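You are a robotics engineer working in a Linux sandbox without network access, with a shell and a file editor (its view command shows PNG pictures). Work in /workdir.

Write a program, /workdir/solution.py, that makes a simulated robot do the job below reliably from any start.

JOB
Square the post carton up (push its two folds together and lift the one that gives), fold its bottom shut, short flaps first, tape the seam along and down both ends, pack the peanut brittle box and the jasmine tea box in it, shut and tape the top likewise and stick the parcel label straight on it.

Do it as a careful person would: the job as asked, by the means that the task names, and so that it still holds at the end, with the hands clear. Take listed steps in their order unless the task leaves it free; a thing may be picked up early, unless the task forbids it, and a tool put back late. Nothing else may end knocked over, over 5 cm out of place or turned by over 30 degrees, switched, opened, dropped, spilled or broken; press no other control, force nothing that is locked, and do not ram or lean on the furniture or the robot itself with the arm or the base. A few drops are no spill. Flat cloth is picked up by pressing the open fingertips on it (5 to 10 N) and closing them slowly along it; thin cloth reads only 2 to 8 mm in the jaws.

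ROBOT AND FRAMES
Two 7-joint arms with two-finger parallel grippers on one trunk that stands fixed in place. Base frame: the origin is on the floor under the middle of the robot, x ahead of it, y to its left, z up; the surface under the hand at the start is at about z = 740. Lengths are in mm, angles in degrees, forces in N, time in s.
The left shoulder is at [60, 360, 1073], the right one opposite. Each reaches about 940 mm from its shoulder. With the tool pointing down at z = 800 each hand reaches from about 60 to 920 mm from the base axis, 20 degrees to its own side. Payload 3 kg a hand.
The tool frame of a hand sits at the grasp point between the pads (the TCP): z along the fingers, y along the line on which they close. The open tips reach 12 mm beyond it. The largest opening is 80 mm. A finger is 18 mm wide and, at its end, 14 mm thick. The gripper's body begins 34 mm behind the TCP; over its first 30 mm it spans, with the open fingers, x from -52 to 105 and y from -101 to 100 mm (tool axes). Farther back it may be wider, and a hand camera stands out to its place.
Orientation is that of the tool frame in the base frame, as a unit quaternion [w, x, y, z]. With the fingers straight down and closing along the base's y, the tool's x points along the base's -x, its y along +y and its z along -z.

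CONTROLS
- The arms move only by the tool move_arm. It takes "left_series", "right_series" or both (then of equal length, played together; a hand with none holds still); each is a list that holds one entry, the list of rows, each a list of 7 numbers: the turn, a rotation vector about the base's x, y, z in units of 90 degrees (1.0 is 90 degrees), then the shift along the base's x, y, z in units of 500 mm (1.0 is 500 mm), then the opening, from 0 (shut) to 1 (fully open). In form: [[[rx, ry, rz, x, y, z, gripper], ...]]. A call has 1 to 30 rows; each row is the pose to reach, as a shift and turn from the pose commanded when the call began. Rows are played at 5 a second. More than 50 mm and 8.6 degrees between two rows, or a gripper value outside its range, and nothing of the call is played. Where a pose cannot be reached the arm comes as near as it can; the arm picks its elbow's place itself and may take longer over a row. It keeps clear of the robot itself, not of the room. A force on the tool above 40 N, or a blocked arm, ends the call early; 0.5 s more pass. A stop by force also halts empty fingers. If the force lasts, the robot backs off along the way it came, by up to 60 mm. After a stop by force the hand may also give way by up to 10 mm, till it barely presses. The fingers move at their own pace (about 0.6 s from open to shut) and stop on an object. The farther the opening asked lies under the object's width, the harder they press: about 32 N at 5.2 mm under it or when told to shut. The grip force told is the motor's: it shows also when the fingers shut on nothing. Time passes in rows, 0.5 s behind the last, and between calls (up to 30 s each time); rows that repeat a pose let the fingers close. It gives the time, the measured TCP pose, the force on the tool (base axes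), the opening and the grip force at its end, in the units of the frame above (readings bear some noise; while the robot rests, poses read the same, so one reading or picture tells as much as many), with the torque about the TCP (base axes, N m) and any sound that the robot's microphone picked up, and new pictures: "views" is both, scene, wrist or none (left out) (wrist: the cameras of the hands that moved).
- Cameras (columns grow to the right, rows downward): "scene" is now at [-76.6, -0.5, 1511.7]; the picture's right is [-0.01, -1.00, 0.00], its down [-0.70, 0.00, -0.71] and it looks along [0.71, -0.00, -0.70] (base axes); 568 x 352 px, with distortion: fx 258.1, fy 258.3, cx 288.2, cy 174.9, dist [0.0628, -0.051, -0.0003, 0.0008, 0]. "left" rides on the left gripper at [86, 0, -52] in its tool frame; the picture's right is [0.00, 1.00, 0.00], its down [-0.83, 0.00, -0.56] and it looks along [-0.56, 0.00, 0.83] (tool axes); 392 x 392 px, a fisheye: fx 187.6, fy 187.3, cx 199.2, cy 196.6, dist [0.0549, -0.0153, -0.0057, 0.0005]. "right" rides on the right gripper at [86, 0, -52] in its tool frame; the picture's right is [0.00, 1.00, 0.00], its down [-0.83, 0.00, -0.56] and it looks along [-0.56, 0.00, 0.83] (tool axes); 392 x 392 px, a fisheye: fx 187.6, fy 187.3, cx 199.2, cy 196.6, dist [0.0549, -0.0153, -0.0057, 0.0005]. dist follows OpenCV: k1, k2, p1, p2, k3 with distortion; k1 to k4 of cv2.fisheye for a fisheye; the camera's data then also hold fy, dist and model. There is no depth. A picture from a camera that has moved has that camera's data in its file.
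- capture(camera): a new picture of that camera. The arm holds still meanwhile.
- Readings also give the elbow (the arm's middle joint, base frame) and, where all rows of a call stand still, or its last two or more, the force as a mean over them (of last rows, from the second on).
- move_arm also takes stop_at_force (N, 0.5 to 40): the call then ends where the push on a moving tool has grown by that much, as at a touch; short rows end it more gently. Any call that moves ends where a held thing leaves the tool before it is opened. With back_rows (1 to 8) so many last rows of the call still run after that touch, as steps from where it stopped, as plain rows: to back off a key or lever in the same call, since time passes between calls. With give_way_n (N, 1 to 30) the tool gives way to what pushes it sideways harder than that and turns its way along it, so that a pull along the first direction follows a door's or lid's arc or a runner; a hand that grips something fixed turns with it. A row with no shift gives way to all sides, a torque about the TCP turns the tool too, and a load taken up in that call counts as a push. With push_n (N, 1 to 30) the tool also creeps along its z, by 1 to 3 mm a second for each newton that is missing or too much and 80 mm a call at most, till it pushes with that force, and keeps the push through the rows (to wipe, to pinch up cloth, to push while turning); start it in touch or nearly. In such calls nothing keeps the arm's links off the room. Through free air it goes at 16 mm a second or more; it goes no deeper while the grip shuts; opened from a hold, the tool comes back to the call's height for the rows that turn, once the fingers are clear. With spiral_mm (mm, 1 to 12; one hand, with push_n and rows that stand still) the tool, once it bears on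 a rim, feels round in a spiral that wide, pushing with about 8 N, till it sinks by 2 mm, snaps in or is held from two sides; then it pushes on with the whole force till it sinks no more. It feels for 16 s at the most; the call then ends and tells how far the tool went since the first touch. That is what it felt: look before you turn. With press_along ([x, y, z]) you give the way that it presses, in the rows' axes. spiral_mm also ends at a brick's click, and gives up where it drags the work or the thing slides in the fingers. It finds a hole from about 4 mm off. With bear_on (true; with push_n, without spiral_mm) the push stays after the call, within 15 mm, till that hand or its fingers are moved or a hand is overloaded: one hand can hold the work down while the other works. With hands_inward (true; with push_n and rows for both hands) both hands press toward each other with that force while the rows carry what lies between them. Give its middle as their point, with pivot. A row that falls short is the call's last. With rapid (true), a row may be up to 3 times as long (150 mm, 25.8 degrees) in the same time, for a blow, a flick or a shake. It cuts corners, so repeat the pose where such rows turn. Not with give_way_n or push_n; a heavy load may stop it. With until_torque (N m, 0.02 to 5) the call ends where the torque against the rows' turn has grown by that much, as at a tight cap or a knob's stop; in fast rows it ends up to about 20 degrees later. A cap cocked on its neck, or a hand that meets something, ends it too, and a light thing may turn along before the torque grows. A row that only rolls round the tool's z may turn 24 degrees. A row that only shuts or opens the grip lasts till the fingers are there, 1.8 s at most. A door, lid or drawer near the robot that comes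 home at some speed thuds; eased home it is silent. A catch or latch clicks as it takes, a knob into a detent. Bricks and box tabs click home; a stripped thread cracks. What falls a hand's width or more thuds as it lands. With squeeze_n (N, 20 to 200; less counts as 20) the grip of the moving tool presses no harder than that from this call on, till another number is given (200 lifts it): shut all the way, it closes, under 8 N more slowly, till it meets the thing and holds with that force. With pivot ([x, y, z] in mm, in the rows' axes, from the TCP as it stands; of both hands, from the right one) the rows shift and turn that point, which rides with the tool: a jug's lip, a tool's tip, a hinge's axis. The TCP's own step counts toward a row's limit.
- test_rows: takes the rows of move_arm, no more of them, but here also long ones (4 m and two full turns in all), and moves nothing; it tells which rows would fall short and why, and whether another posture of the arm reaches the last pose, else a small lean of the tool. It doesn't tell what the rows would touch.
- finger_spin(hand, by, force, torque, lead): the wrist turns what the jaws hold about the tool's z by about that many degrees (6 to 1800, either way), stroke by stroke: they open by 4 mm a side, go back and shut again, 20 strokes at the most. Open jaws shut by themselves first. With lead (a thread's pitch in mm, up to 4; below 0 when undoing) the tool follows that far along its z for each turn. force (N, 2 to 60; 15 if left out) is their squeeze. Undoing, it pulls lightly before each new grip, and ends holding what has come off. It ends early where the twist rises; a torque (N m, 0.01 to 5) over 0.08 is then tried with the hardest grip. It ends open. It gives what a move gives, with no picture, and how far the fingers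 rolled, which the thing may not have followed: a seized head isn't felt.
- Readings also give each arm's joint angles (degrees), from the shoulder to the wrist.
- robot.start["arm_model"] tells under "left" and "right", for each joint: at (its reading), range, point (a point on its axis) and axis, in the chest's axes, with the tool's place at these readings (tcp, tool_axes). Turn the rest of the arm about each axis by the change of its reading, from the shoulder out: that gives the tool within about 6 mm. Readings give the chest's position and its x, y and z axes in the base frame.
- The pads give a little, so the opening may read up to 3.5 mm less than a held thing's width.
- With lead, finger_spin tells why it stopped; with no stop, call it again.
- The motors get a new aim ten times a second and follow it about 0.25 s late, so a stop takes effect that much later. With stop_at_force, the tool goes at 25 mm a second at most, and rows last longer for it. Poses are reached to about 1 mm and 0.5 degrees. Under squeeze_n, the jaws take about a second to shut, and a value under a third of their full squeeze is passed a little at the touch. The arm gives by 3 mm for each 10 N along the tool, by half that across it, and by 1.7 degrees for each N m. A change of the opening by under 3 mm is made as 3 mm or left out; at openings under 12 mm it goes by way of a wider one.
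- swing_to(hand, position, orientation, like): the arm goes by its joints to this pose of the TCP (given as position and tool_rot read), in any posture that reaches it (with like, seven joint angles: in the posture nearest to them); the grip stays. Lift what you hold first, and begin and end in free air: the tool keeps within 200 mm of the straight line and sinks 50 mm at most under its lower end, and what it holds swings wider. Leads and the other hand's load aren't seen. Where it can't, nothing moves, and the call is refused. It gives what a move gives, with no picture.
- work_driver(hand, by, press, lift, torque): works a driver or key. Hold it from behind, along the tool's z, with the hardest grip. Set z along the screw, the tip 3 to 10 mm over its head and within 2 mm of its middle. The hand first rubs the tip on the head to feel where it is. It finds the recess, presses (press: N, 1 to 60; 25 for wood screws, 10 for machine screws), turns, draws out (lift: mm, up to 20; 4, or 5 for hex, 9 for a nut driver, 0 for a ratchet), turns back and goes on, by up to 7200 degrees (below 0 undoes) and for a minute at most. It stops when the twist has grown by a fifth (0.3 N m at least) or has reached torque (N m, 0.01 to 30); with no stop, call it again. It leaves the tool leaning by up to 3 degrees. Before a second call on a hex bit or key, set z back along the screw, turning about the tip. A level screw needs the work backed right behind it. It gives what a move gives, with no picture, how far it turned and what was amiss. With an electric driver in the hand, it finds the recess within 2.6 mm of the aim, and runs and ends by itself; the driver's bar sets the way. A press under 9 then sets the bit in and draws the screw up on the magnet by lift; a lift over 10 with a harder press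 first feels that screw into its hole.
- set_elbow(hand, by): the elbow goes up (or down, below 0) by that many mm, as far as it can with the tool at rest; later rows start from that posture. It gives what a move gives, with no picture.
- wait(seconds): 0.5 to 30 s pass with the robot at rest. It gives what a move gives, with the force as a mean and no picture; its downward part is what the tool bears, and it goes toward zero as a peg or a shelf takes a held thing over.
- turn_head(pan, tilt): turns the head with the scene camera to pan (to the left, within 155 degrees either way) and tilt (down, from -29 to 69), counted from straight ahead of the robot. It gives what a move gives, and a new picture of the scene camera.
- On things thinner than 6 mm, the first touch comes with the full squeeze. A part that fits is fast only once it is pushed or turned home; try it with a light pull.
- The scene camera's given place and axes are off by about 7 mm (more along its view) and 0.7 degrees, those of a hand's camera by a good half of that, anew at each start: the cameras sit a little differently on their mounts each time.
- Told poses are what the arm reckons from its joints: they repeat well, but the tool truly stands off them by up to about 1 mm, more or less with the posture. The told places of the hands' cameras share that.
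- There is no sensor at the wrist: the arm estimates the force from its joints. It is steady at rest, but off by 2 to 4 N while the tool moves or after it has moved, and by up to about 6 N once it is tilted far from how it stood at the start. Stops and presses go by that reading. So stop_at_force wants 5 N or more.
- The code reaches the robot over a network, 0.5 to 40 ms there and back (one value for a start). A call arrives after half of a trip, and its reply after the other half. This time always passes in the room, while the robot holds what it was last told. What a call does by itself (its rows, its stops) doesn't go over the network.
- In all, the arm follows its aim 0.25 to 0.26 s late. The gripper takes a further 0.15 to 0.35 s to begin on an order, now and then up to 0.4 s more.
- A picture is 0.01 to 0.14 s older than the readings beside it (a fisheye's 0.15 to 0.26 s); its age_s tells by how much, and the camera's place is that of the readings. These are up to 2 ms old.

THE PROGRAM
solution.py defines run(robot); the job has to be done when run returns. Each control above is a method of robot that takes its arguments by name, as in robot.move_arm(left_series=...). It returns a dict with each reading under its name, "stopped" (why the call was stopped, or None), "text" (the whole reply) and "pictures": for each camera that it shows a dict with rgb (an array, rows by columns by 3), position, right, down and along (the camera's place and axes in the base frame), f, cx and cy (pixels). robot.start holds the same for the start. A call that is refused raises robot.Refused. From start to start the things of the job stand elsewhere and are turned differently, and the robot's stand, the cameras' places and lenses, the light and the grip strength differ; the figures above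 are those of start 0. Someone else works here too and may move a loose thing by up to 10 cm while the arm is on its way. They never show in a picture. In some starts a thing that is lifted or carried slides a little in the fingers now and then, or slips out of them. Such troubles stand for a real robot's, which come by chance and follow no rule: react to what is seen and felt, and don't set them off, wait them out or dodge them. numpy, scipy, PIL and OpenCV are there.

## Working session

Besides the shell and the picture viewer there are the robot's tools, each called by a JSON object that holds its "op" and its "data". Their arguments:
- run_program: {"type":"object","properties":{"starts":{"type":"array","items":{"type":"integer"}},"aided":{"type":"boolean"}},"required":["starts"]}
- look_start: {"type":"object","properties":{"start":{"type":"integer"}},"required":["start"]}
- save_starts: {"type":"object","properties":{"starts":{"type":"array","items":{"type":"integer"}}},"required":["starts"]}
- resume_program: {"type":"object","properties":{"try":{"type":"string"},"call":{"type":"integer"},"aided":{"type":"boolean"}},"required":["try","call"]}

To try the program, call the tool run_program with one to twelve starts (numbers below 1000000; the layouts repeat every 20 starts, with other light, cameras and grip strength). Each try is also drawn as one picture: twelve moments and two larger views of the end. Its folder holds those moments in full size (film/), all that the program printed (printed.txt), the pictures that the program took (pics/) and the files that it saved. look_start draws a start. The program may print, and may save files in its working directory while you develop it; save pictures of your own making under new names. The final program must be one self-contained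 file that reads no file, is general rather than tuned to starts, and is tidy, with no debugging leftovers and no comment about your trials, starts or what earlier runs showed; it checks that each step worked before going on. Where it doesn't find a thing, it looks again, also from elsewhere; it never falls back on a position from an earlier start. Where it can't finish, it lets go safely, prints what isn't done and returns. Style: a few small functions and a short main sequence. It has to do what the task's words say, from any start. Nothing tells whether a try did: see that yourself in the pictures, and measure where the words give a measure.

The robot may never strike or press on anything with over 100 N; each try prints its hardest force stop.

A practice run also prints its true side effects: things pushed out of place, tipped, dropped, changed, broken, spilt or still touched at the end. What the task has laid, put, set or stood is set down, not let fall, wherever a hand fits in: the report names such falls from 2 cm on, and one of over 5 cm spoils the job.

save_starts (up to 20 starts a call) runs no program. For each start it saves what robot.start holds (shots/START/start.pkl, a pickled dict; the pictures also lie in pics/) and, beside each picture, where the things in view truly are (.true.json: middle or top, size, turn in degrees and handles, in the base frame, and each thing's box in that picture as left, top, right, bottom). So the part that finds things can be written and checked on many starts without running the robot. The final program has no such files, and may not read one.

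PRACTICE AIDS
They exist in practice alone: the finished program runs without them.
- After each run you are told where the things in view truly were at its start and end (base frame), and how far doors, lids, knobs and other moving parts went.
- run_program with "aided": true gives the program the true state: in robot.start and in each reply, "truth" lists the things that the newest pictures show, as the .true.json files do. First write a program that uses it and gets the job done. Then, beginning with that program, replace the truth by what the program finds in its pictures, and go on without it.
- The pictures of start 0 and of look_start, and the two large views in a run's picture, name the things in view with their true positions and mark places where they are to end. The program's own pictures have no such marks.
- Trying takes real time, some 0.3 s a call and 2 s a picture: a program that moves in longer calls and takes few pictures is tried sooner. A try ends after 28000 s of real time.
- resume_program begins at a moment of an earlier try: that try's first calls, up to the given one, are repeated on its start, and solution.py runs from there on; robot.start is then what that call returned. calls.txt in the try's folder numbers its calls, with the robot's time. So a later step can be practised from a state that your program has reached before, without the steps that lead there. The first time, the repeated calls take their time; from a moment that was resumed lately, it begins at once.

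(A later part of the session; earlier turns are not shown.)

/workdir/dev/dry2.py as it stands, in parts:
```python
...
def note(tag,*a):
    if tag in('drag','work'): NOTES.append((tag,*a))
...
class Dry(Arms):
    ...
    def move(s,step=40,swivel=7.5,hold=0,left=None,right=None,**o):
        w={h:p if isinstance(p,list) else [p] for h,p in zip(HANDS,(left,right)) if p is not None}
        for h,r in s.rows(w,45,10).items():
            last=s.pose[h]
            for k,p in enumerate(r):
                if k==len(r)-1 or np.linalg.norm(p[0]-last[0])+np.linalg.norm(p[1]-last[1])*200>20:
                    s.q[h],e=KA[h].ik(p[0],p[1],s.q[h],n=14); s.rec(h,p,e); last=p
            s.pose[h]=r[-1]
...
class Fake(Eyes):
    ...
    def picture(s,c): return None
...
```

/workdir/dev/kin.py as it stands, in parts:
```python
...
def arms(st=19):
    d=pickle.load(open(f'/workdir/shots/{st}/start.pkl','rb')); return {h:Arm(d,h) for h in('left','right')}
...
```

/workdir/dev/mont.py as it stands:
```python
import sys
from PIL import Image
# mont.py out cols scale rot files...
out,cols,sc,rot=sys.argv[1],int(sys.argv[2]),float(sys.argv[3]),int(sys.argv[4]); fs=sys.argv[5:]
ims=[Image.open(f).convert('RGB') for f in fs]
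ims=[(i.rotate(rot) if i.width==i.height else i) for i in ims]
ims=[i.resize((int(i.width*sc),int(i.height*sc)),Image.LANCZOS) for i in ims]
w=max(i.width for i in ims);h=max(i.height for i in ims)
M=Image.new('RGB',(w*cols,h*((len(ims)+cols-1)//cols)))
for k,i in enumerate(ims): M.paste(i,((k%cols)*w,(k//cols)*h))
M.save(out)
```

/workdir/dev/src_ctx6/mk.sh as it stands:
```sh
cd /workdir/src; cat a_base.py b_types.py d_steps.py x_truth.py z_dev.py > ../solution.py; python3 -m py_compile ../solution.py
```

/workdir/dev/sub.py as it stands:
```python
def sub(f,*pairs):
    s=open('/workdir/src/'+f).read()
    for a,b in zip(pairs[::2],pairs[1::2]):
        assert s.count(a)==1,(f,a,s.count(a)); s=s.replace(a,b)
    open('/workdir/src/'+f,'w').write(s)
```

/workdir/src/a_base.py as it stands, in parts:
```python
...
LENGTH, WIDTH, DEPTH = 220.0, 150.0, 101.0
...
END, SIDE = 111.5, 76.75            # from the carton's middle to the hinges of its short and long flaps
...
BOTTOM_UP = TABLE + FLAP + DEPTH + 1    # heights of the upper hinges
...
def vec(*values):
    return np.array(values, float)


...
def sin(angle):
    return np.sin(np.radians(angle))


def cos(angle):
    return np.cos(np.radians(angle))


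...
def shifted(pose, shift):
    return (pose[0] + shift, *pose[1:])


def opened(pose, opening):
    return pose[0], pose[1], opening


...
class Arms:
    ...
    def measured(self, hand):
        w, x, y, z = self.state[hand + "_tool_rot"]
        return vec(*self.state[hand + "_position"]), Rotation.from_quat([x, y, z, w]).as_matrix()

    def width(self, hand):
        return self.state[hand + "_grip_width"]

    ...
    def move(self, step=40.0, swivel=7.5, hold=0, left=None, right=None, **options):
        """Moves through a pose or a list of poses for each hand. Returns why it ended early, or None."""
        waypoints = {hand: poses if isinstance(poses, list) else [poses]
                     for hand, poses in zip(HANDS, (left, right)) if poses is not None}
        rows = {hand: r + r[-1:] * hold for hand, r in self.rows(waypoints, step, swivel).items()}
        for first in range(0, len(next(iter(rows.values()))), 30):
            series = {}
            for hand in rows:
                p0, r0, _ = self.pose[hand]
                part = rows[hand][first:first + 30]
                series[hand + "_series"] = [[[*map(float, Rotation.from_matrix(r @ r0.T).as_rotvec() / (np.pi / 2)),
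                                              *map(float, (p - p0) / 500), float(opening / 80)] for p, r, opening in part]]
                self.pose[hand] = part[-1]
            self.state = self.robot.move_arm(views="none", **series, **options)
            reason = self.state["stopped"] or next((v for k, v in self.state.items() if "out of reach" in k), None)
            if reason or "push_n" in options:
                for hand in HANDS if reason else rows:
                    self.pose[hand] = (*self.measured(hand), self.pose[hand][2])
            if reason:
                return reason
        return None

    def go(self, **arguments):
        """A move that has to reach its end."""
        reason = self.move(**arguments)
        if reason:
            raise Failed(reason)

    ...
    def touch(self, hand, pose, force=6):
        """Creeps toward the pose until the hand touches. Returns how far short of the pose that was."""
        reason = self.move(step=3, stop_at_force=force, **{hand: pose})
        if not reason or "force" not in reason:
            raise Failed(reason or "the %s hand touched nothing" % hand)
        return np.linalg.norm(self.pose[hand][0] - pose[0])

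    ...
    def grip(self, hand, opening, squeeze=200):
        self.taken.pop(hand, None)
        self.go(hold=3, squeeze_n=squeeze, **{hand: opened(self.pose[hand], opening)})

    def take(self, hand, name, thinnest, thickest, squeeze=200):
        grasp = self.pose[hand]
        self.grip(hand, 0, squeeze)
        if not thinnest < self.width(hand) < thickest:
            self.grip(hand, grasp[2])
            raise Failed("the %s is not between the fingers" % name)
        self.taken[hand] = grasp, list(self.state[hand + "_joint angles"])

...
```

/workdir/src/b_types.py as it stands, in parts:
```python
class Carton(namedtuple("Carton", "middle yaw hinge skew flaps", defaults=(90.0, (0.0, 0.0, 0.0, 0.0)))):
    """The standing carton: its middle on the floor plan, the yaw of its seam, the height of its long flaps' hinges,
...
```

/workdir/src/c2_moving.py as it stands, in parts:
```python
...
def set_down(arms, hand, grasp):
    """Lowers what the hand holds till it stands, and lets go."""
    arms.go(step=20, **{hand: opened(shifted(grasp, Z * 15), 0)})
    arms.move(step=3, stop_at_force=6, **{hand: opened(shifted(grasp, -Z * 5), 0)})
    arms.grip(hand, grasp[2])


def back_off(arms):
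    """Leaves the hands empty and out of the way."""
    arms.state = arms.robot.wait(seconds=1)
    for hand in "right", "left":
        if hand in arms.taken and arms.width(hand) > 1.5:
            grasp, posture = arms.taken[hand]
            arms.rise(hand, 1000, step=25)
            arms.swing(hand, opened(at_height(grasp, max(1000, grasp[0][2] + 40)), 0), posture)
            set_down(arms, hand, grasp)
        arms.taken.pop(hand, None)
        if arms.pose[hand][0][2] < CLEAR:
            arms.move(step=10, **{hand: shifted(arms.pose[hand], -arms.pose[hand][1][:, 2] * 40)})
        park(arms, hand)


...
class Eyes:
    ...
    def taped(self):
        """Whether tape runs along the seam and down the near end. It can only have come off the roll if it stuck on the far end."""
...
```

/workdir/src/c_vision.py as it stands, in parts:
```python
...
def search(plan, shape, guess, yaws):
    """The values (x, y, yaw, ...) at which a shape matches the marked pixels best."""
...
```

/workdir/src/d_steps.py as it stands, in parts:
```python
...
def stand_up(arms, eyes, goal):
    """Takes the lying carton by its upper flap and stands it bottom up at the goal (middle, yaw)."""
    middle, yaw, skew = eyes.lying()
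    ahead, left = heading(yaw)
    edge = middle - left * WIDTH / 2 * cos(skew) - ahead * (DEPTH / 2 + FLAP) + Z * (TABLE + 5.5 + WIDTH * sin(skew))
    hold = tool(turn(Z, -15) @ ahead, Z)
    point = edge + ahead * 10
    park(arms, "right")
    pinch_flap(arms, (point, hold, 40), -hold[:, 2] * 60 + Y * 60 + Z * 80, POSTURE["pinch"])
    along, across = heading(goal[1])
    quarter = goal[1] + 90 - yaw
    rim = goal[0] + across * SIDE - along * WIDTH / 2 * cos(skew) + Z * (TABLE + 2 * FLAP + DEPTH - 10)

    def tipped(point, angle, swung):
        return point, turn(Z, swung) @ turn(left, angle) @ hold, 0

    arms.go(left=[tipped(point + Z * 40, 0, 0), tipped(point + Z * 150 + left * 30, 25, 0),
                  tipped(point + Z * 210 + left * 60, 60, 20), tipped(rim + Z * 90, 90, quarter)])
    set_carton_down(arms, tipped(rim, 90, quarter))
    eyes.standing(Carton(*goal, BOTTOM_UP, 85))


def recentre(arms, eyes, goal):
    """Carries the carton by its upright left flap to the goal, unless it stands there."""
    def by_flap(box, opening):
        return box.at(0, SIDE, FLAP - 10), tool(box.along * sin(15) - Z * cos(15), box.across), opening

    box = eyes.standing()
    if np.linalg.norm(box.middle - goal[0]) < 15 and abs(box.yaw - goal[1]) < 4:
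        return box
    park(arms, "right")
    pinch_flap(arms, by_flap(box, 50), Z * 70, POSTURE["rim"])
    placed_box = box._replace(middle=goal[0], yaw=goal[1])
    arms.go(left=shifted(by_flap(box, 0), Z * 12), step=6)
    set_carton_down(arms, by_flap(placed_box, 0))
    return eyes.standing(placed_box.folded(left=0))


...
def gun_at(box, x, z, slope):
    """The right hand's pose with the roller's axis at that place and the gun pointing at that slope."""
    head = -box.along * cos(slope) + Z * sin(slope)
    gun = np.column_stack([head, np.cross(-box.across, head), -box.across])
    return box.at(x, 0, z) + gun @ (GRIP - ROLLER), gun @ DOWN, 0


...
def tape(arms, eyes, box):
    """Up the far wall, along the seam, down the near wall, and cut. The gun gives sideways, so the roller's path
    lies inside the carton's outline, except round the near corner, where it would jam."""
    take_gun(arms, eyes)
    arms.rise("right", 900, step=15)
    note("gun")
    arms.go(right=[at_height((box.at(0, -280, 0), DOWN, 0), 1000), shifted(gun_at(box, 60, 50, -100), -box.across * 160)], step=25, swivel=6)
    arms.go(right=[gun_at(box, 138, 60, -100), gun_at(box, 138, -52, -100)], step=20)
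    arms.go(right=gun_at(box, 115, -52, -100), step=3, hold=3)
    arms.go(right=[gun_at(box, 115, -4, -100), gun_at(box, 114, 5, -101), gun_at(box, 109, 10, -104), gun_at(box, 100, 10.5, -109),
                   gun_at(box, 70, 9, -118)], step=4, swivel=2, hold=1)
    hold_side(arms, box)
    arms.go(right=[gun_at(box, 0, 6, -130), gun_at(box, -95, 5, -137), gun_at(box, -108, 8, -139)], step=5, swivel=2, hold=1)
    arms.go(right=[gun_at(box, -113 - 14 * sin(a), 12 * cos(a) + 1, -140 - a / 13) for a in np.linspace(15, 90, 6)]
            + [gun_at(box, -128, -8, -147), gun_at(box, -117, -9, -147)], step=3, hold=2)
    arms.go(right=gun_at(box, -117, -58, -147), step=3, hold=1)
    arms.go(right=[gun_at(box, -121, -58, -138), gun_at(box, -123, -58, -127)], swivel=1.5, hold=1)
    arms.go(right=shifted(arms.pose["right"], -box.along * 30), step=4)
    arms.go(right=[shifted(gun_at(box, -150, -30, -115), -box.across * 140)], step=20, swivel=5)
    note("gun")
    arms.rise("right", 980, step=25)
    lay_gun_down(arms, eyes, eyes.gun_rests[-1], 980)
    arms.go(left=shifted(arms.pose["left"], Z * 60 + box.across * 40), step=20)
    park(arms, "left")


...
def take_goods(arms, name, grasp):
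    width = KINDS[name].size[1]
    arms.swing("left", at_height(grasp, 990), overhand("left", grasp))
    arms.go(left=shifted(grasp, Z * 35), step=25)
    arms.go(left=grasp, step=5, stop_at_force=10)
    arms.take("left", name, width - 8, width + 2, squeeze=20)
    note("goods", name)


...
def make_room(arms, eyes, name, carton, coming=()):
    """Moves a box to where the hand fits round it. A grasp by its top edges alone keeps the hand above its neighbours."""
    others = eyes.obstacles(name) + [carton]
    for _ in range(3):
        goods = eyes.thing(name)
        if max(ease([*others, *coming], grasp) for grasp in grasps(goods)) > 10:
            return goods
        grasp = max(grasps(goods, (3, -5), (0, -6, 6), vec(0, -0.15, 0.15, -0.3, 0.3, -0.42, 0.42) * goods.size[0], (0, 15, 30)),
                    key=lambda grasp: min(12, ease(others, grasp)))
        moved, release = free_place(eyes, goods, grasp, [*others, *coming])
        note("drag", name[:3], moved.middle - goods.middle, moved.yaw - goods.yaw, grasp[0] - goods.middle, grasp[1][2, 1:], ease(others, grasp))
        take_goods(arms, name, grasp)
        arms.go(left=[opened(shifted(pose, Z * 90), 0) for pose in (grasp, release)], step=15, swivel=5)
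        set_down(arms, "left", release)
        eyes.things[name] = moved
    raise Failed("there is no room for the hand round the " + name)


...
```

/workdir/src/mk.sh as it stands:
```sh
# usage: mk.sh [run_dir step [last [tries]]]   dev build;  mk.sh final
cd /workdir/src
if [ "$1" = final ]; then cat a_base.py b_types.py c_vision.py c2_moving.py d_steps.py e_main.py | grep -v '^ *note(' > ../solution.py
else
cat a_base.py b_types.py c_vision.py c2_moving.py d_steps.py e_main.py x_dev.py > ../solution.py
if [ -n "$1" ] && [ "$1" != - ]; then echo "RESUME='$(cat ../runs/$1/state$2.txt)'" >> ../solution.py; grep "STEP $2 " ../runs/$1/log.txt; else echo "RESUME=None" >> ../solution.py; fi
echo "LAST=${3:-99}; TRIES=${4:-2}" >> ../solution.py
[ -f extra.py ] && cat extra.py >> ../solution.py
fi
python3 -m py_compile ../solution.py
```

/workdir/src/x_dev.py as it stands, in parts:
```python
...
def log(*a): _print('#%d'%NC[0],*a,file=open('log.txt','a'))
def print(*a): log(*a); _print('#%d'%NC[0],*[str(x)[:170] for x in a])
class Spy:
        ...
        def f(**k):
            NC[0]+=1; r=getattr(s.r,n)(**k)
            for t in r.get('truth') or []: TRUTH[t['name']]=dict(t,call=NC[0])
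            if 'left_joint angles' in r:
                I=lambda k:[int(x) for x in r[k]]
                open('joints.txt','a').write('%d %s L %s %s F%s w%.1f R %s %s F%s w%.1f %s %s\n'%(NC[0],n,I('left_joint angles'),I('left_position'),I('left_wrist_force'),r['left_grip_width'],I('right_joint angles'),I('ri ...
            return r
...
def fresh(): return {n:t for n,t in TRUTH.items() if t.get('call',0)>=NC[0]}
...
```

```bash
cd /workdir/dev; python3 - <<'E'
from sub import sub
sub('d_steps.py','''            + [gun_at(box, -128, -8, -147), gun_at(box, -117, -9, -147)], step=3, hold=2)
    arms.go(right=gun_at(box, -117, -58, -147), step=3, hold=1)
    arms.go(right=[gun_at(box, -121, -58, -138), gun_at(box, -123, -58, -127)], swivel=1.5, hold=1)
    arms.go(right=shifted(arms.pose["right"], -box.along * 30), step=4)
''','''            + [gun_at(box, -128, -9, -147)], step=3, hold=2)
    wall = -100 - arms.touch("right", gun_at(box, -100, -9, -147), 6)      # a weak grip leaves the gun some play
    note("wall", wall)
    near = np.clip(wall + 6, -117, -106)
    arms.go(right=[gun_at(box, near, -9, -147)], step=3, hold=2)
    arms.go(right=[gun_at(box, near, -58, -147)], step=3, hold=1)
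    arms.go(right=[gun_at(box, near - 4, -58, -138), gun_at(box, near - 6, -58, -127)], swivel=1.5, hold=1)
    arms.go(right=gun_at(box, -153, -58, -127), step=4)
''',
'rim = goal[0] + across * SIDE - along * WIDTH / 2 * cos(skew)','rim = goal[0] + across * SIDE + along * WIDTH / 2 * cos(skew)',
'np.linalg.norm(box.middle - goal[0]) < 15 and','np.linalg.norm(box.middle - goal[0]) < 10 and',
'''    arms.take("left", name, width - 8, width + 2, squeeze=20)
''','''    arms.take("left", name, width - 8, width + 2, width - 3.5)
''',
'opened(shifted(pose, Z * 90), 0) for pose in (grasp, release)','opened(shifted(pose, Z * 60), None) for pose in (grasp, release)')
sub('a_base.py','''    def take(self, hand, name, thinnest, thickest, squeeze=200):
        grasp = self.pose[hand]
        self.grip(hand, 0, squeeze)
        if not thinnest < self.width(hand) < thickest:
''','''    def holds(self, hand):
        return self.width(hand) > 1.5 and self.state[hand + "_gripper_force"] > 5

    def take(self, hand, name, thinnest, thickest, opening=0):
        """Grips a thing; one that could be crushed, only down to an opening."""
        grasp = self.pose[hand]
        self.grip(hand, opening, 20 if opening else 200)
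        if not (self.holds(hand) and thinnest < self.width(hand) < thickest):
''')
sub('c2_moving.py','opened(shifted(grasp, Z * 15), 0)','opened(shifted(grasp, Z * 15), None)','opened(shifted(grasp, -Z * 5), 0)','opened(shifted(grasp, -Z * 5), None)',
'arms.width(hand) > 1.5:','arms.holds(hand):','max(1000, grasp[0][2] + 40)), 0)','max(1000, grasp[0][2] + 40)), None)')
E
cat > ../src/extra.py <<'E'
def job(arms,eyes):
    def exp():
        arms.pose={'left':(*arms.measured('left'),40),'right':(*arms.measured('right'),80)}
        eyes.box=Carton(vec(537.8,-216.6,0),4.6,BOTTOM_UP,90,(90,)*4); tape(arms,eyes,eyes.box); print(eyes.taped())
    for k in range(5): yield 'a',None
    yield 'exp',exp
E
cd ../src; sh mk.sh 077_start29 5 5 1
```

```text
#106 STEP 5 shut and tape the bottom
```

{"op": "resume_program", "data": {"try": "077_start29", "call": 180, "aided": true}}

```text
start 29: the program ran to its end; ended at 447 s after 47 calls; force stops 0; side effects: none; picture: runs/078_start29/film.png
truly, at the start (base frame, mm): post carton middle [569.0, -109.0, 742.0], turned -100.0 degrees; peanut brittle box middle [418.0, 150.0, 758.0], turned 177.0 degrees; post carton inside top [525.0, -101.0, 818.0], turned -100.0 degrees; jasmine tea box middle [503.0, 292.0, 760.0], turned -157.0 degrees; parcel label middle [584.0, 135.0, 815.0], turned -94.0 degrees; post carton back top flap middle [630.0, -273.0, 751.0], turned to 0.0 degrees (shut 90.0, open 0.0); post carton back wall middle [542.0, -257.0, 751.0], turned to 178.0 degrees (shut 90.0, open 0.0); post carton back bottom flap middle [455.0, -241.0, 751.0], turned to 0.0 degrees (shut 90.0, open 0.0); post carton front top flap middle [656.0, -125.0, 742.0], turned to 0.0 degrees (shut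 90.0, open 0.0); leaflet middle [824.0, -150.0, 873.0], turned -92.0 degrees; post carton left top flap middle [659.0, -90.0, 748.0], turned to 0.0 degrees (shut 90.0, open 0.0); post carton left wall middle [575.0, -75.0, 748.0], turned to 2.0 degrees (shut 90.0, open 0.0); red tape gun middle [499.0, -435.0, 769.0], turned -6.0 degrees; post carton front bottom flap middle [482.0, -93.0, 742.0], turned to 0.0 degrees (shut 90.0, open 0.0); post carton left bottom flap middle [492.0, -59.0, 748.0], turned to 0.0 degrees (shut 90.0, open 0.0); label feeder middle [610.0, 133.0, 777.0], turned -94.0 degrees
truly, at the end (base frame, mm): post carton middle [545.0, -291.0, 866.0], turned 5.0 degrees; peanut brittle box middle [418.0, 150.0, 758.0], turned 177.0 degrees; post carton inside top [539.0, -215.0, 911.0], turned 5.0 degrees; jasmine tea box middle [503.0, 292.0, 760.0], turned -157.0 degrees; parcel label middle [584.0, 135.0, 815.0], turned -94.0 degrees; post carton left bottom flap middle [465.0, -221.0, 913.0], turned to 90.0 degrees (shut 90.0, open 0.0); post carton left wall middle [427.0, -224.0, 866.0], turned to 89.8 degrees (shut 90.0, open 0.0); post carton front bottom flap middle [542.0, -253.0, 917.0], turned to 90.0 degrees (shut 90.0, open 0.0); post carton back bottom flap middle [535.0, -176.0, 917.0], turned to 90.3 degrees (shut 90.0, open 0.0); post carton left top flap middle [427.0, -224.0, 782.0], turned to 0.0 degrees (shut 90.0, open 0.0); post carton back wall middle [532.0, -138.0, 866.0], turned to 90.2 degrees (shut 90.0, open 0.0); post carton front top flap middle [545.0, -290.0, 778.0], turned to 1.0 degrees (shut 90.0, open 0.0); post carton back top flap middle [532.0, -139.0, 778.0], turned to 1.1 degrees (shut 90.0, open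 0.0)
truly, parts that move: post carton back top flap turns from 90 (shut) to 0 (open) degrees: 0 at the start, -1.4 to 2.1 on the way, 1.1 at the end; post carton back wall turns from 90 (shut) to 0 (open) degrees: 178 at the start, 47.6 to 178 on the way, 90.2 at the end; post carton back bottom flap turns from 90 (shut) to 0 (open) degrees: 0 at the start, -2.1 to 90.3 on the way, 90.3 at the end; post carton front top flap turns from 90 (shut) to 0 (open) degrees: 0 at the start, 0 to 2.9 on the way, 1 at the end; post carton left top flap turns from 90 (shut) to 0 (open) degrees: 0 at the start, 0 to 0 on the way, 0 at the end; post carton left wall turns from 90 (shut) to 0 (open) degrees: 2 at the start, 2 to 132.4 on the way, 89.8 at the end; post carton front bottom flap turns from 90 (shut) to 0 (open) degrees: 0 at the start, -1.5 to 90.3 on the way, 90 at the end; post carton left bottom flap turns from 90 (shut) to 0 (open) degrees: 0 at the start, 0 to 121.5 on the way, 90 at the end
#153 False
#153 DONE 446.9
```

```bash
cd /workdir/runs; cat 078_start29/log.txt | cut -c1-130; cat 078_start29/joints.txt | sed 's/L .* R / /; s/move_arm//' | sed -n '19,29p' | cut -c1-110;  f() { ls $1/pics/*right.png | tail -$2; }; python3 ../dev/mont.py /tmp/m.png 3 1 0 $(f 078_start29 3)
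```

```text
#106 STEP 5 exp
#110   see gun fish [ 499.5 -606.1   -6.6] 0.90 [ 499. -606.   -6.]
#116 gun (array([-32.5,  17.6,  -1.3]), 0) 21.8 21.3
#131 wall -114.82265610078774
#137 gun (array([-34.9,  16.8,  -1.1]), 90) 22.2 21.0
#149   see card fish [ 537.6 -214.3    4.8   89.9   70.2   70.8   89.1   89.6] 0.90 [[539.0, -215.0, 5.0], 90, 90, 90, 90]
#153 taped 0.8055555555555556 0.0
#153 False
#153 DONE 446.9
127   [-22, 8, 14, 126, 79, 97, 15] [555, -215, 1097] F[0, 0, 3] w22.2  
128   [-24, -10, 10, 152, 76, 102, -7] [412, -226, 1074] F[0, 0, 2] w22.6  
129   [-29, -23, 8, 166, 70, 107, -16] [321, -234, 1064] F[0, 0, 0] w22.2  
130   [-29, -23, 6, 172, 65, 106, -30] [282, -237, 1030] F[0, 0, -2] w21.8  
131   [-28, -21, 7, 170, 67, 105, -30] [295, -236, 1030] F[0, 1, -5] w23.4 stopped in row 7 (right hand): the 
132   [-28, -20, 7, 169, 67, 105, -29] [300, -236, 1031] F[-4, 0, -4] w23.8  
133   [-27, -8, 7, 168, 66, 99, -38] [300, -236, 982] F[-3, -1, -3] w24.2  
134   [-26, -11, 9, 162, 70, 101, -10] [342, -232, 1020] F[-12, 0, 4] w24.6  
135   [-27, -16, 7, 168, 68, 103, -12] [307, -235, 1018] F[1, 0, -5] w23.4  
136   [-36, -5, -3, 148, 52, 114, 3] [355, -373, 1059] F[0, 1, -3] w22.2  
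138   [-32, -4, 0, 138, 0, 46, -26] [464, -618, 980] F[-1, 0, -4] w21.8  
```

View /tmp/m.png

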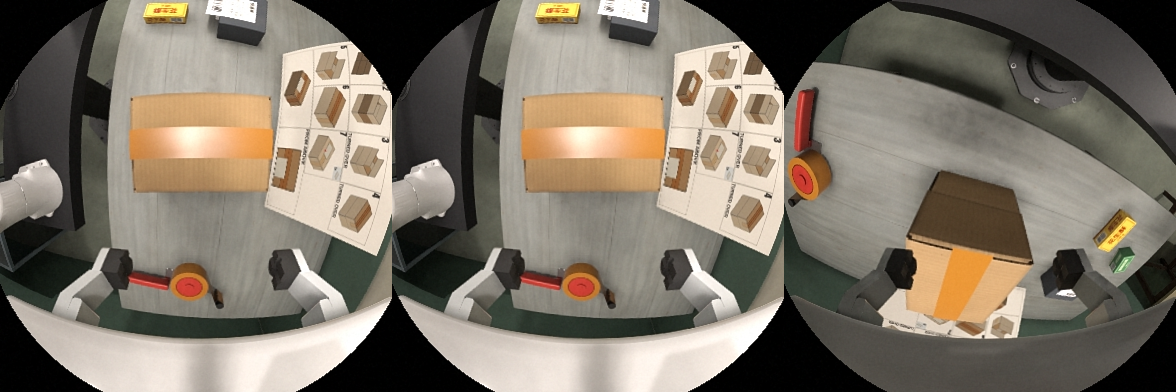

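```bash
cd /workdir/src; cat > extra.py <<'E'
def job(arms,eyes):
    def shot(t):
        arms.picture('scene'); g=fresh().get('red tape gun'); p,R=arms.measured('right'); log(t,g and ((vec(*g['centre'])-p)@R,g),arms.width('right'),arms.state['right_wrist_force'],arms.state['right_moment'],arms.state['right_joint angles'][3])
    def exp():
        arms.pose={'left':(*arms.measured('left'),80),'right':(*arms.measured('right'),0)}
        box=eyes.box=Carton(vec(537.8,-216.6,0),4.6,BOTTOM_UP,90,(90,)*4); shot('top')
        arms.go(right=[gun_at(box, -113 - 14 * sin(a), 12 * cos(a) + 1, -140 - a / 13) for a in np.linspace(15, 90, 6)]+[gun_at(box, -128, -9, -147)], step=3, hold=2); shot('round')
        arms.move(right=[gun_at(box, -120, -12, -150)], step=3, hold=2); shot('in')
        arms.move(right=[gun_at(box, -114, -20, -155)], step=3, hold=2); shot('in2')
        arms.move(right=[gun_at(box, -114, -58, -158)], step=3, hold=2); shot('down')
        arms.go(right=[gun_at(box, -121, -58, -138), gun_at(box, -123, -58, -127)], swivel=1.5, hold=1); shot('cut')
        arms.go(right=gun_at(box, -153, -58, -127), step=4)
        arms.go(right=[shifted(gun_at(box, -150, -30, -115), -box.across * 140)], step=20, swivel=5); shot('away')
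    for k in range(5): yield 'a',None
    yield 'exp',exp
E
sh mk.sh 077_start29 5 5 1
```

```text
#106 STEP 5 shut and tape the bottom
```

{"op": "resume_program", "data": {"try": "077_start29", "call": 203, "aided": true}}

```text
start 29: the program ran to its end; ended at 420 s after 14 calls; force stops 0; side effects: pc carton back bottom is still touched; pc gun is still touched; picture: runs/079_start29/film.png
truly, at the start (base frame, mm): post carton middle [569.0, -109.0, 742.0], turned -100.0 degrees; peanut brittle box middle [418.0, 150.0, 758.0], turned 177.0 degrees; post carton inside top [525.0, -101.0, 818.0], turned -100.0 degrees; jasmine tea box middle [503.0, 292.0, 760.0], turned -157.0 degrees; parcel label middle [584.0, 135.0, 815.0], turned -94.0 degrees; post carton back top flap middle [630.0, -273.0, 751.0], turned to 0.0 degrees (shut 90.0, open 0.0); post carton back wall middle [542.0, -257.0, 751.0], turned to 178.0 degrees (shut 90.0, open 0.0); post carton back bottom flap middle [455.0, -241.0, 751.0], turned to 0.0 degrees (shut 90.0, open 0.0); post carton front top flap middle [656.0, -125.0, 742.0], turned to 0.0 degrees (shut 90.0, open 0.0); leaflet middle [824.0, -150.0, 873.0], turned -92.0 degrees; post carton left top flap middle [659.0, -90.0, 748.0], turned to 0.0 degrees (shut 90.0, open 0.0); post carton left wall middle [575.0, -75.0, 748.0], turned to 2.0 degrees (shut 90.0, open 0.0); red tape gun middle [499.0, -435.0, 769.0], turned -6.0 degrees; post carton front bottom flap middle [482.0, -93.0, 742.0], turned to 0.0 degrees (shut 90.0, open 0.0); post carton left bottom flap middle [492.0, -59.0, 748.0], turned to 0.0 degrees (shut 90.0, open 0.0); label feeder middle [610.0, 133.0, 777.0], turned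 -94.0 degrees
truly, at the end (base frame, mm): post carton middle [545.0, -293.0, 866.0], turned 5.0 degrees; peanut brittle box middle [418.0, 150.0, 758.0], turned 177.0 degrees; post carton inside top [539.0, -217.0, 911.0], turned 5.0 degrees; jasmine tea box middle [503.0, 292.0, 760.0], turned -157.0 degrees; parcel label middle [584.0, 135.0, 815.0], turned -94.0 degrees; post carton back bottom flap middle [536.0, -178.0, 917.0], turned to 90.3 degrees (shut 90.0, open 0.0); red tape gun middle [386.0, -369.0, 1035.0], turned 5.0 degrees; post carton back wall middle [533.0, -140.0, 866.0], turned to 90.2 degrees (shut 90.0, open 0.0); post carton front bottom flap middle [542.0, -255.0, 917.0], turned to 90.2 degrees (shut 90.0, open 0.0); post carton left bottom flap middle [465.0, -223.0, 913.0], turned to 90.0 degrees (shut 90.0, open 0.0); post carton left wall middle [427.0, -226.0, 866.0], turned to 89.8 degrees (shut 90.0, open 0.0); post carton back top flap middle [533.0, -141.0, 778.0], turned to 0.4 degrees (shut 90.0, open 0.0); post carton left top flap middle [427.0, -226.0, 781.0], turned to 0.0 degrees (shut 90.0, open 0.0); leaflet middle [824.0, -150.0, 873.0], turned -92.0 degrees; label feeder middle [610.0, 133.0, 777.0], turned -94.0 degrees
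truly, parts that move: post carton back top flap turns from 90 (shut) to 0 (open) degrees: 0 at the start, 0 to 0.4 on the way, 0.4 at the end; post carton back wall turns from 90 (shut) to 0 (open) degrees: 178 at the start, 90.1 to 178 on the way, 90.2 at the end; post carton back bottom flap turns from 90 (shut) to 0 (open) degrees: 0 at the start, 0 to 90.3 on the way, 90.3 at the end; post carton front top flap turns from 90 (shut) to 0 (open) degrees: 0 at the start, 0 to 0 on the way, 0 at the end; post carton left top flap turns from 90 (shut) to 0 (open) degrees: 0 at the start, 0 to 0 on the way, 0 at the end; post carton left wall turns from 90 (shut) to 0 (open) degrees: 2 at the start, 2 to 89.9 on the way, 89.8 at the end; post carton front bottom flap turns from 90 (shut) to 0 (open) degrees: 0 at the start, 0 to 90.3 on the way, 90.2 at the end; post carton left bottom flap turns from 90 (shut) to 0 (open) degrees: 0 at the start, 0 to 90 on the way, 90 at the end
#120 DONE 419.8
```

```bash
cd /workdir/runs; cat 079_start29/log.txt | cut -c1-420;  python3 - <<'E'
import cv2,glob,numpy as np
F=sorted(glob.glob('/workdir/runs/079_start29/pics/*scene.png'))[-7:]
I=[cv2.resize(cv2.imread(f)[130:270,250:410],None,fx=2.5,fy=2.5,interpolation=cv2.INTER_CUBIC) for f in F]; I+=[I[0]*0]*(8-len(I))
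cv2.imwrite('/tmp/m.png',np.vstack([np.hstack(I[:4]),np.hstack(I[4:])]))
E
```

```text
#106 STEP 5 exp
#107 top (array([-31.4,  19. ,   0.6]), {'name': 'red tape gun', 'centre': [358.0, -231.0, 1058.0], 'size': [307.0, 125.0, 58.0], 'yaw': 5.0, 'tilt': 90, 'foot_top_z': [913.0, 1202.0], 'handles': [[274.0, -238.0, 1103.0]], 'call': 107}) 22.6 [1.6, -0.7, 0.7] [0.17, -0.17, 0.3] 166.8
#109 round (array([-32.3,  18. ,   0.3]), {'name': 'red tape gun', 'centre': [319.0, -233.0, 1028.0], 'size': [307.0, 125.0, 58.0], 'yaw': 5.0, 'tilt': 90, 'foot_top_z': [891.0, 1164.0], 'handles': [[231.0, -240.0, 1064.0]], 'call': 109}) 21.8 [-0.5, 0.7, -2.7] [-0.09, 0.4, -0.01] 172.6
#111 in (array([-32.7,  17. ,   0.3]), {'name': 'red tape gun', 'centre': [320.0, -233.0, 1019.0], 'size': [307.0, 125.0, 58.0], 'yaw': 5.0, 'tilt': 90, 'foot_top_z': [885.0, 1152.0], 'handles': [[232.0, -240.0, 1053.0]], 'call': 111}) 22.2 [-2.4, -0.8, -2.5] [-0.23, 0.63, 0.07] 172.2
#113 in2 (array([-34.4,  15.4,   0.5]), {'name': 'red tape gun', 'centre': [317.0, -233.0, 999.0], 'size': [307.0, 125.0, 58.0], 'yaw': 5.0, 'tilt': 90, 'foot_top_z': [868.0, 1130.0], 'handles': [[227.0, -241.0, 1031.0]], 'call': 113}) 23.4 [-4.0, -0.1, -3.8] [-0.03, 0.78, -0.02] 172.0
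#115 down (array([-35. ,  14. ,   0.1]), {'name': 'red tape gun', 'centre': [312.0, -234.0, 954.0], 'size': [307.0, 125.0, 58.0], 'yaw': 5.0, 'tilt': 90, 'foot_top_z': [828.0, 1081.0], 'handles': [[221.0, -241.0, 982.0]], 'call': 115}) 23.4 [-3.5, -1.1, -2.1] [-0.06, 0.57, 0.09] 170.4
#117 cut (array([-33.9,  14.9,   0.7]), {'name': 'red tape gun', 'centre': [369.0, -229.0, 1000.0], 'size': [307.0, 125.0, 58.0], 'yaw': 5.0, 'tilt': 90, 'foot_top_z': [836.0, 1163.0], 'handles': [[305.0, -235.0, 1069.0]], 'call': 117}) 23.4 [-0.7, 0.6, -4.6] [0.12, 0.3, 0.07] 163.8
#120 away (array([-34.6,  16.9,  -0.1]), {'name': 'red tape gun', 'centre': [386.0, -369.0, 1035.0], 'size': [307.0, 125.0, 58.0], 'yaw': 5.0, 'tilt': 90, 'foot_top_z': [870.0, 1201.0], 'handles': [[332.0, -373.0, 1114.0]], 'call': 120}) 22.2 [-0.4, 2.2, -6.8] [0.36, 0.24, 0.0] 148.2
#120 DONE 419.8
```

View /tmp/m.png

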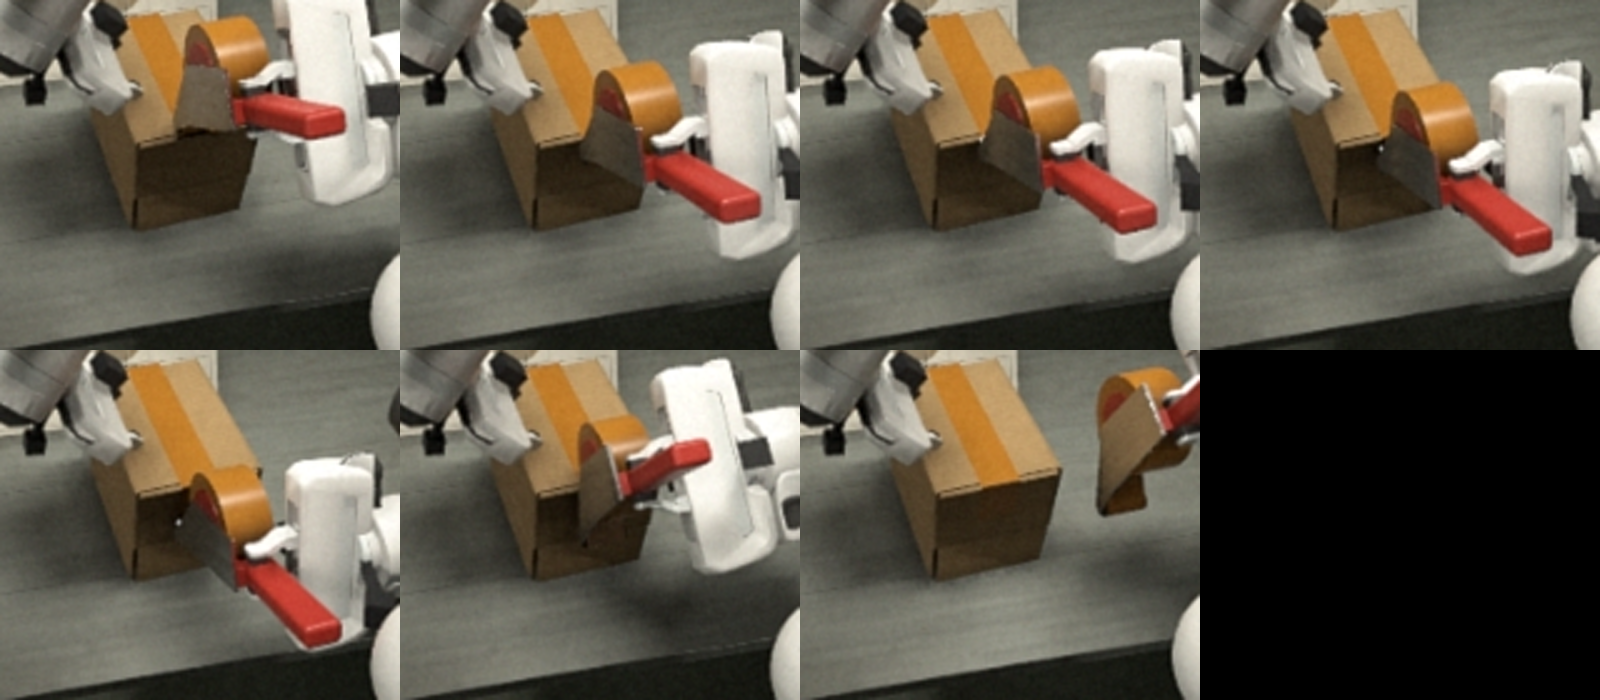

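```bash
cd /workdir/runs; python3 - <<'E'
import cv2,glob,numpy as np
def last(run,c,k): return sorted(glob.glob('/workdir/runs/%s/pics/*%s.png'%(run,c)))[k]
def tailpic(run):
    import re
    n=int(re.search(r'#(\d+) taped',open(run+'/log.txt').read())[1])
    caps=[int(l.split()[0]) for l in open(run+'/calls.txt') if l.split()[-1] in('capture','turn_head')]
    return dict(zip(caps,[f for f in sorted(glob.glob(run+'/pics/*.png')) if not f.split('/')[-1].startswith('000')]))[n]
A=[cv2.imread(last('079_start29','scene',-1))[150:250,270:370]]+[cv2.imread(f)[160:300,120:260] for f in(last('078_start29','right',-1),tailpic('077_start26'),tailpic('077_start30'))]
cv2.imwrite('/tmp/m.png',np.hstack([cv2.resize(np.uint8(np.clip(a*2.5,0,255)),(400,400),interpolation=cv2.INTER_CUBIC) for a in A]))
E
cat ../dev/tp.py | head -40
```

```text
def reseat(b,H):
    p,R=b.cmd['left']; b.go(left=[(p+Z*20,R,.7),(p+Z*60,R,1)],step=4,hold=2)
    W,ax,w=carton(st(b,'l')); lt=np.cross(Z,ax)
    RH=frame(ax*sd(50)-Z*cd(50),lt)
    Hd=lambda z,w: at(W-ax*85+Z*(H+1.75+z),RH,(9,0,12),w/80)
    b.go(left=Hd(55,70),step=15); b.go(left=[Hd(40,70),Hd(30,56),Hd(20,46),Hd(10,40),Hd(2,40),Hd(-6,40)],step=4,hold=2)
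    return carton(st(b,'held'))[:2]
def M(b,tag): print(tag,'F',b.F('right'),'M',b.last['right_moment'],'w',b.last['right_grip_width'],'FL',b.F('left'),[v for k,v in b.last.items() if 'sound' in k])
def peek(b,h,tgt,along,dist,y,like=None):
    p,R=look_pose(tgt,along,dist,y); swing(b,h,p,R,like); b.cap(h)
```

View /tmp/m.png

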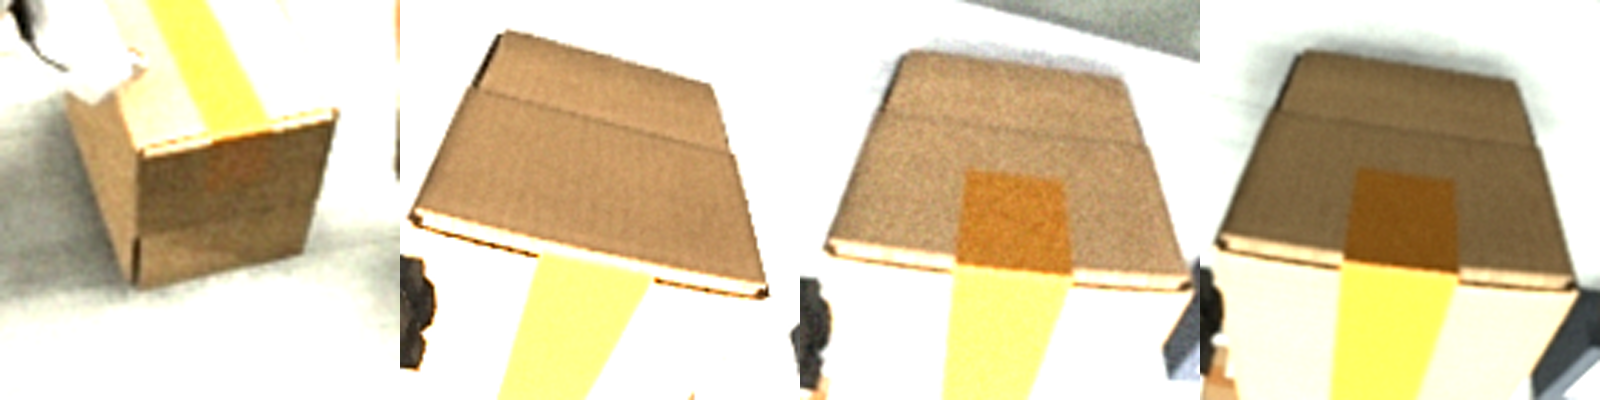

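```bash
cd /workdir; ls; ls src dev; cat mk.sh; cat src/extra.py; wc -l src/*
```

```text
__pycache__
dev
pics
runs
shots
solution.py
src
start0
dev:
all.sh
c1.py
c2.py
c3.py
c4.py
c4b.py
c5.py
c6.py
c7.py
c8.py
cam.py
crop.py
dry.py
dry2.py
ev.py
fl.py
k1.py
k2.py
k3.py
k4.py
k5.py
k6.py
k7.py
k8.py
kin.py
lay.py
lib0.py
lib1.py
mont.py
p1.py
rep.sh
sg.py
sq.py
src_ctx6
sub.py
sv.py
sw.py
t1.py
t2.py
t3.py
t4.py
t5.py
t6.py
tp.py
v.py
world.py
z1.py
z2.py
z3.py

src:
a_base.py
b_types.py
c2_moving.py
c_vision.py
d_steps.py
e_main.py
extra.py
mk.sh
x_dev.py
x_truth.py
z_dev.py
z_whole.py
def job(arms,eyes):
    def shot(t):
        arms.picture('scene'); g=fresh().get('red tape gun'); p,R=arms.measured('right'); log(t,g and ((vec(*g['centre'])-p)@R,g),arms.width('right'),arms.state['right_wrist_force'],arms.state['right_moment'],arms.state['right_joint angles'][3])
    def exp():
        arms.pose={'left':(*arms.measured('left'),80),'right':(*arms.measured('right'),0)}
        box=eyes.box=Carton(vec(537.8,-216.6,0),4.6,BOTTOM_UP,90,(90,)*4); shot('top')
        arms.go(right=[gun_at(box, -113 - 14 * sin(a), 12 * cos(a) + 1, -140 - a / 13) for a in np.linspace(15, 90, 6)]+[gun_at(box, -128, -9, -147)], step=3, hold=2); shot('round')
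        arms.move(right=[gun_at(box, -120, -12, -150)], step=3, hold=2); shot('in')
        arms.move(right=[gun_at(box, -114, -20, -155)], step=3, hold=2); shot('in2')
        arms.move(right=[gun_at(box, -114, -58, -158)], step=3, hold=2); shot('down')
        arms.go(right=[gun_at(box, -121, -58, -138), gun_at(box, -123, -58, -127)], swivel=1.5, hold=1); shot('cut')
        arms.go(right=gun_at(box, -153, -58, -127), step=4)
        arms.go(right=[shifted(gun_at(box, -150, -30, -115), -box.across * 140)], step=20, swivel=5); shot('away')
    for k in range(5): yield 'a',None
    yield 'exp',exp
  214 src/a_base.py
   35 src/b_types.py
  265 src/c2_moving.py
  224 src/c_vision.py
  587 src/d_steps.py
   47 src/e_main.py
   15 src/extra.py
   10 src/mk.sh
   57 src/x_dev.py
   61 src/x_truth.py
   36 src/z_dev.py
   20 src/z_whole.py
 1571 totalcat: mk.sh: No such file or directory
```

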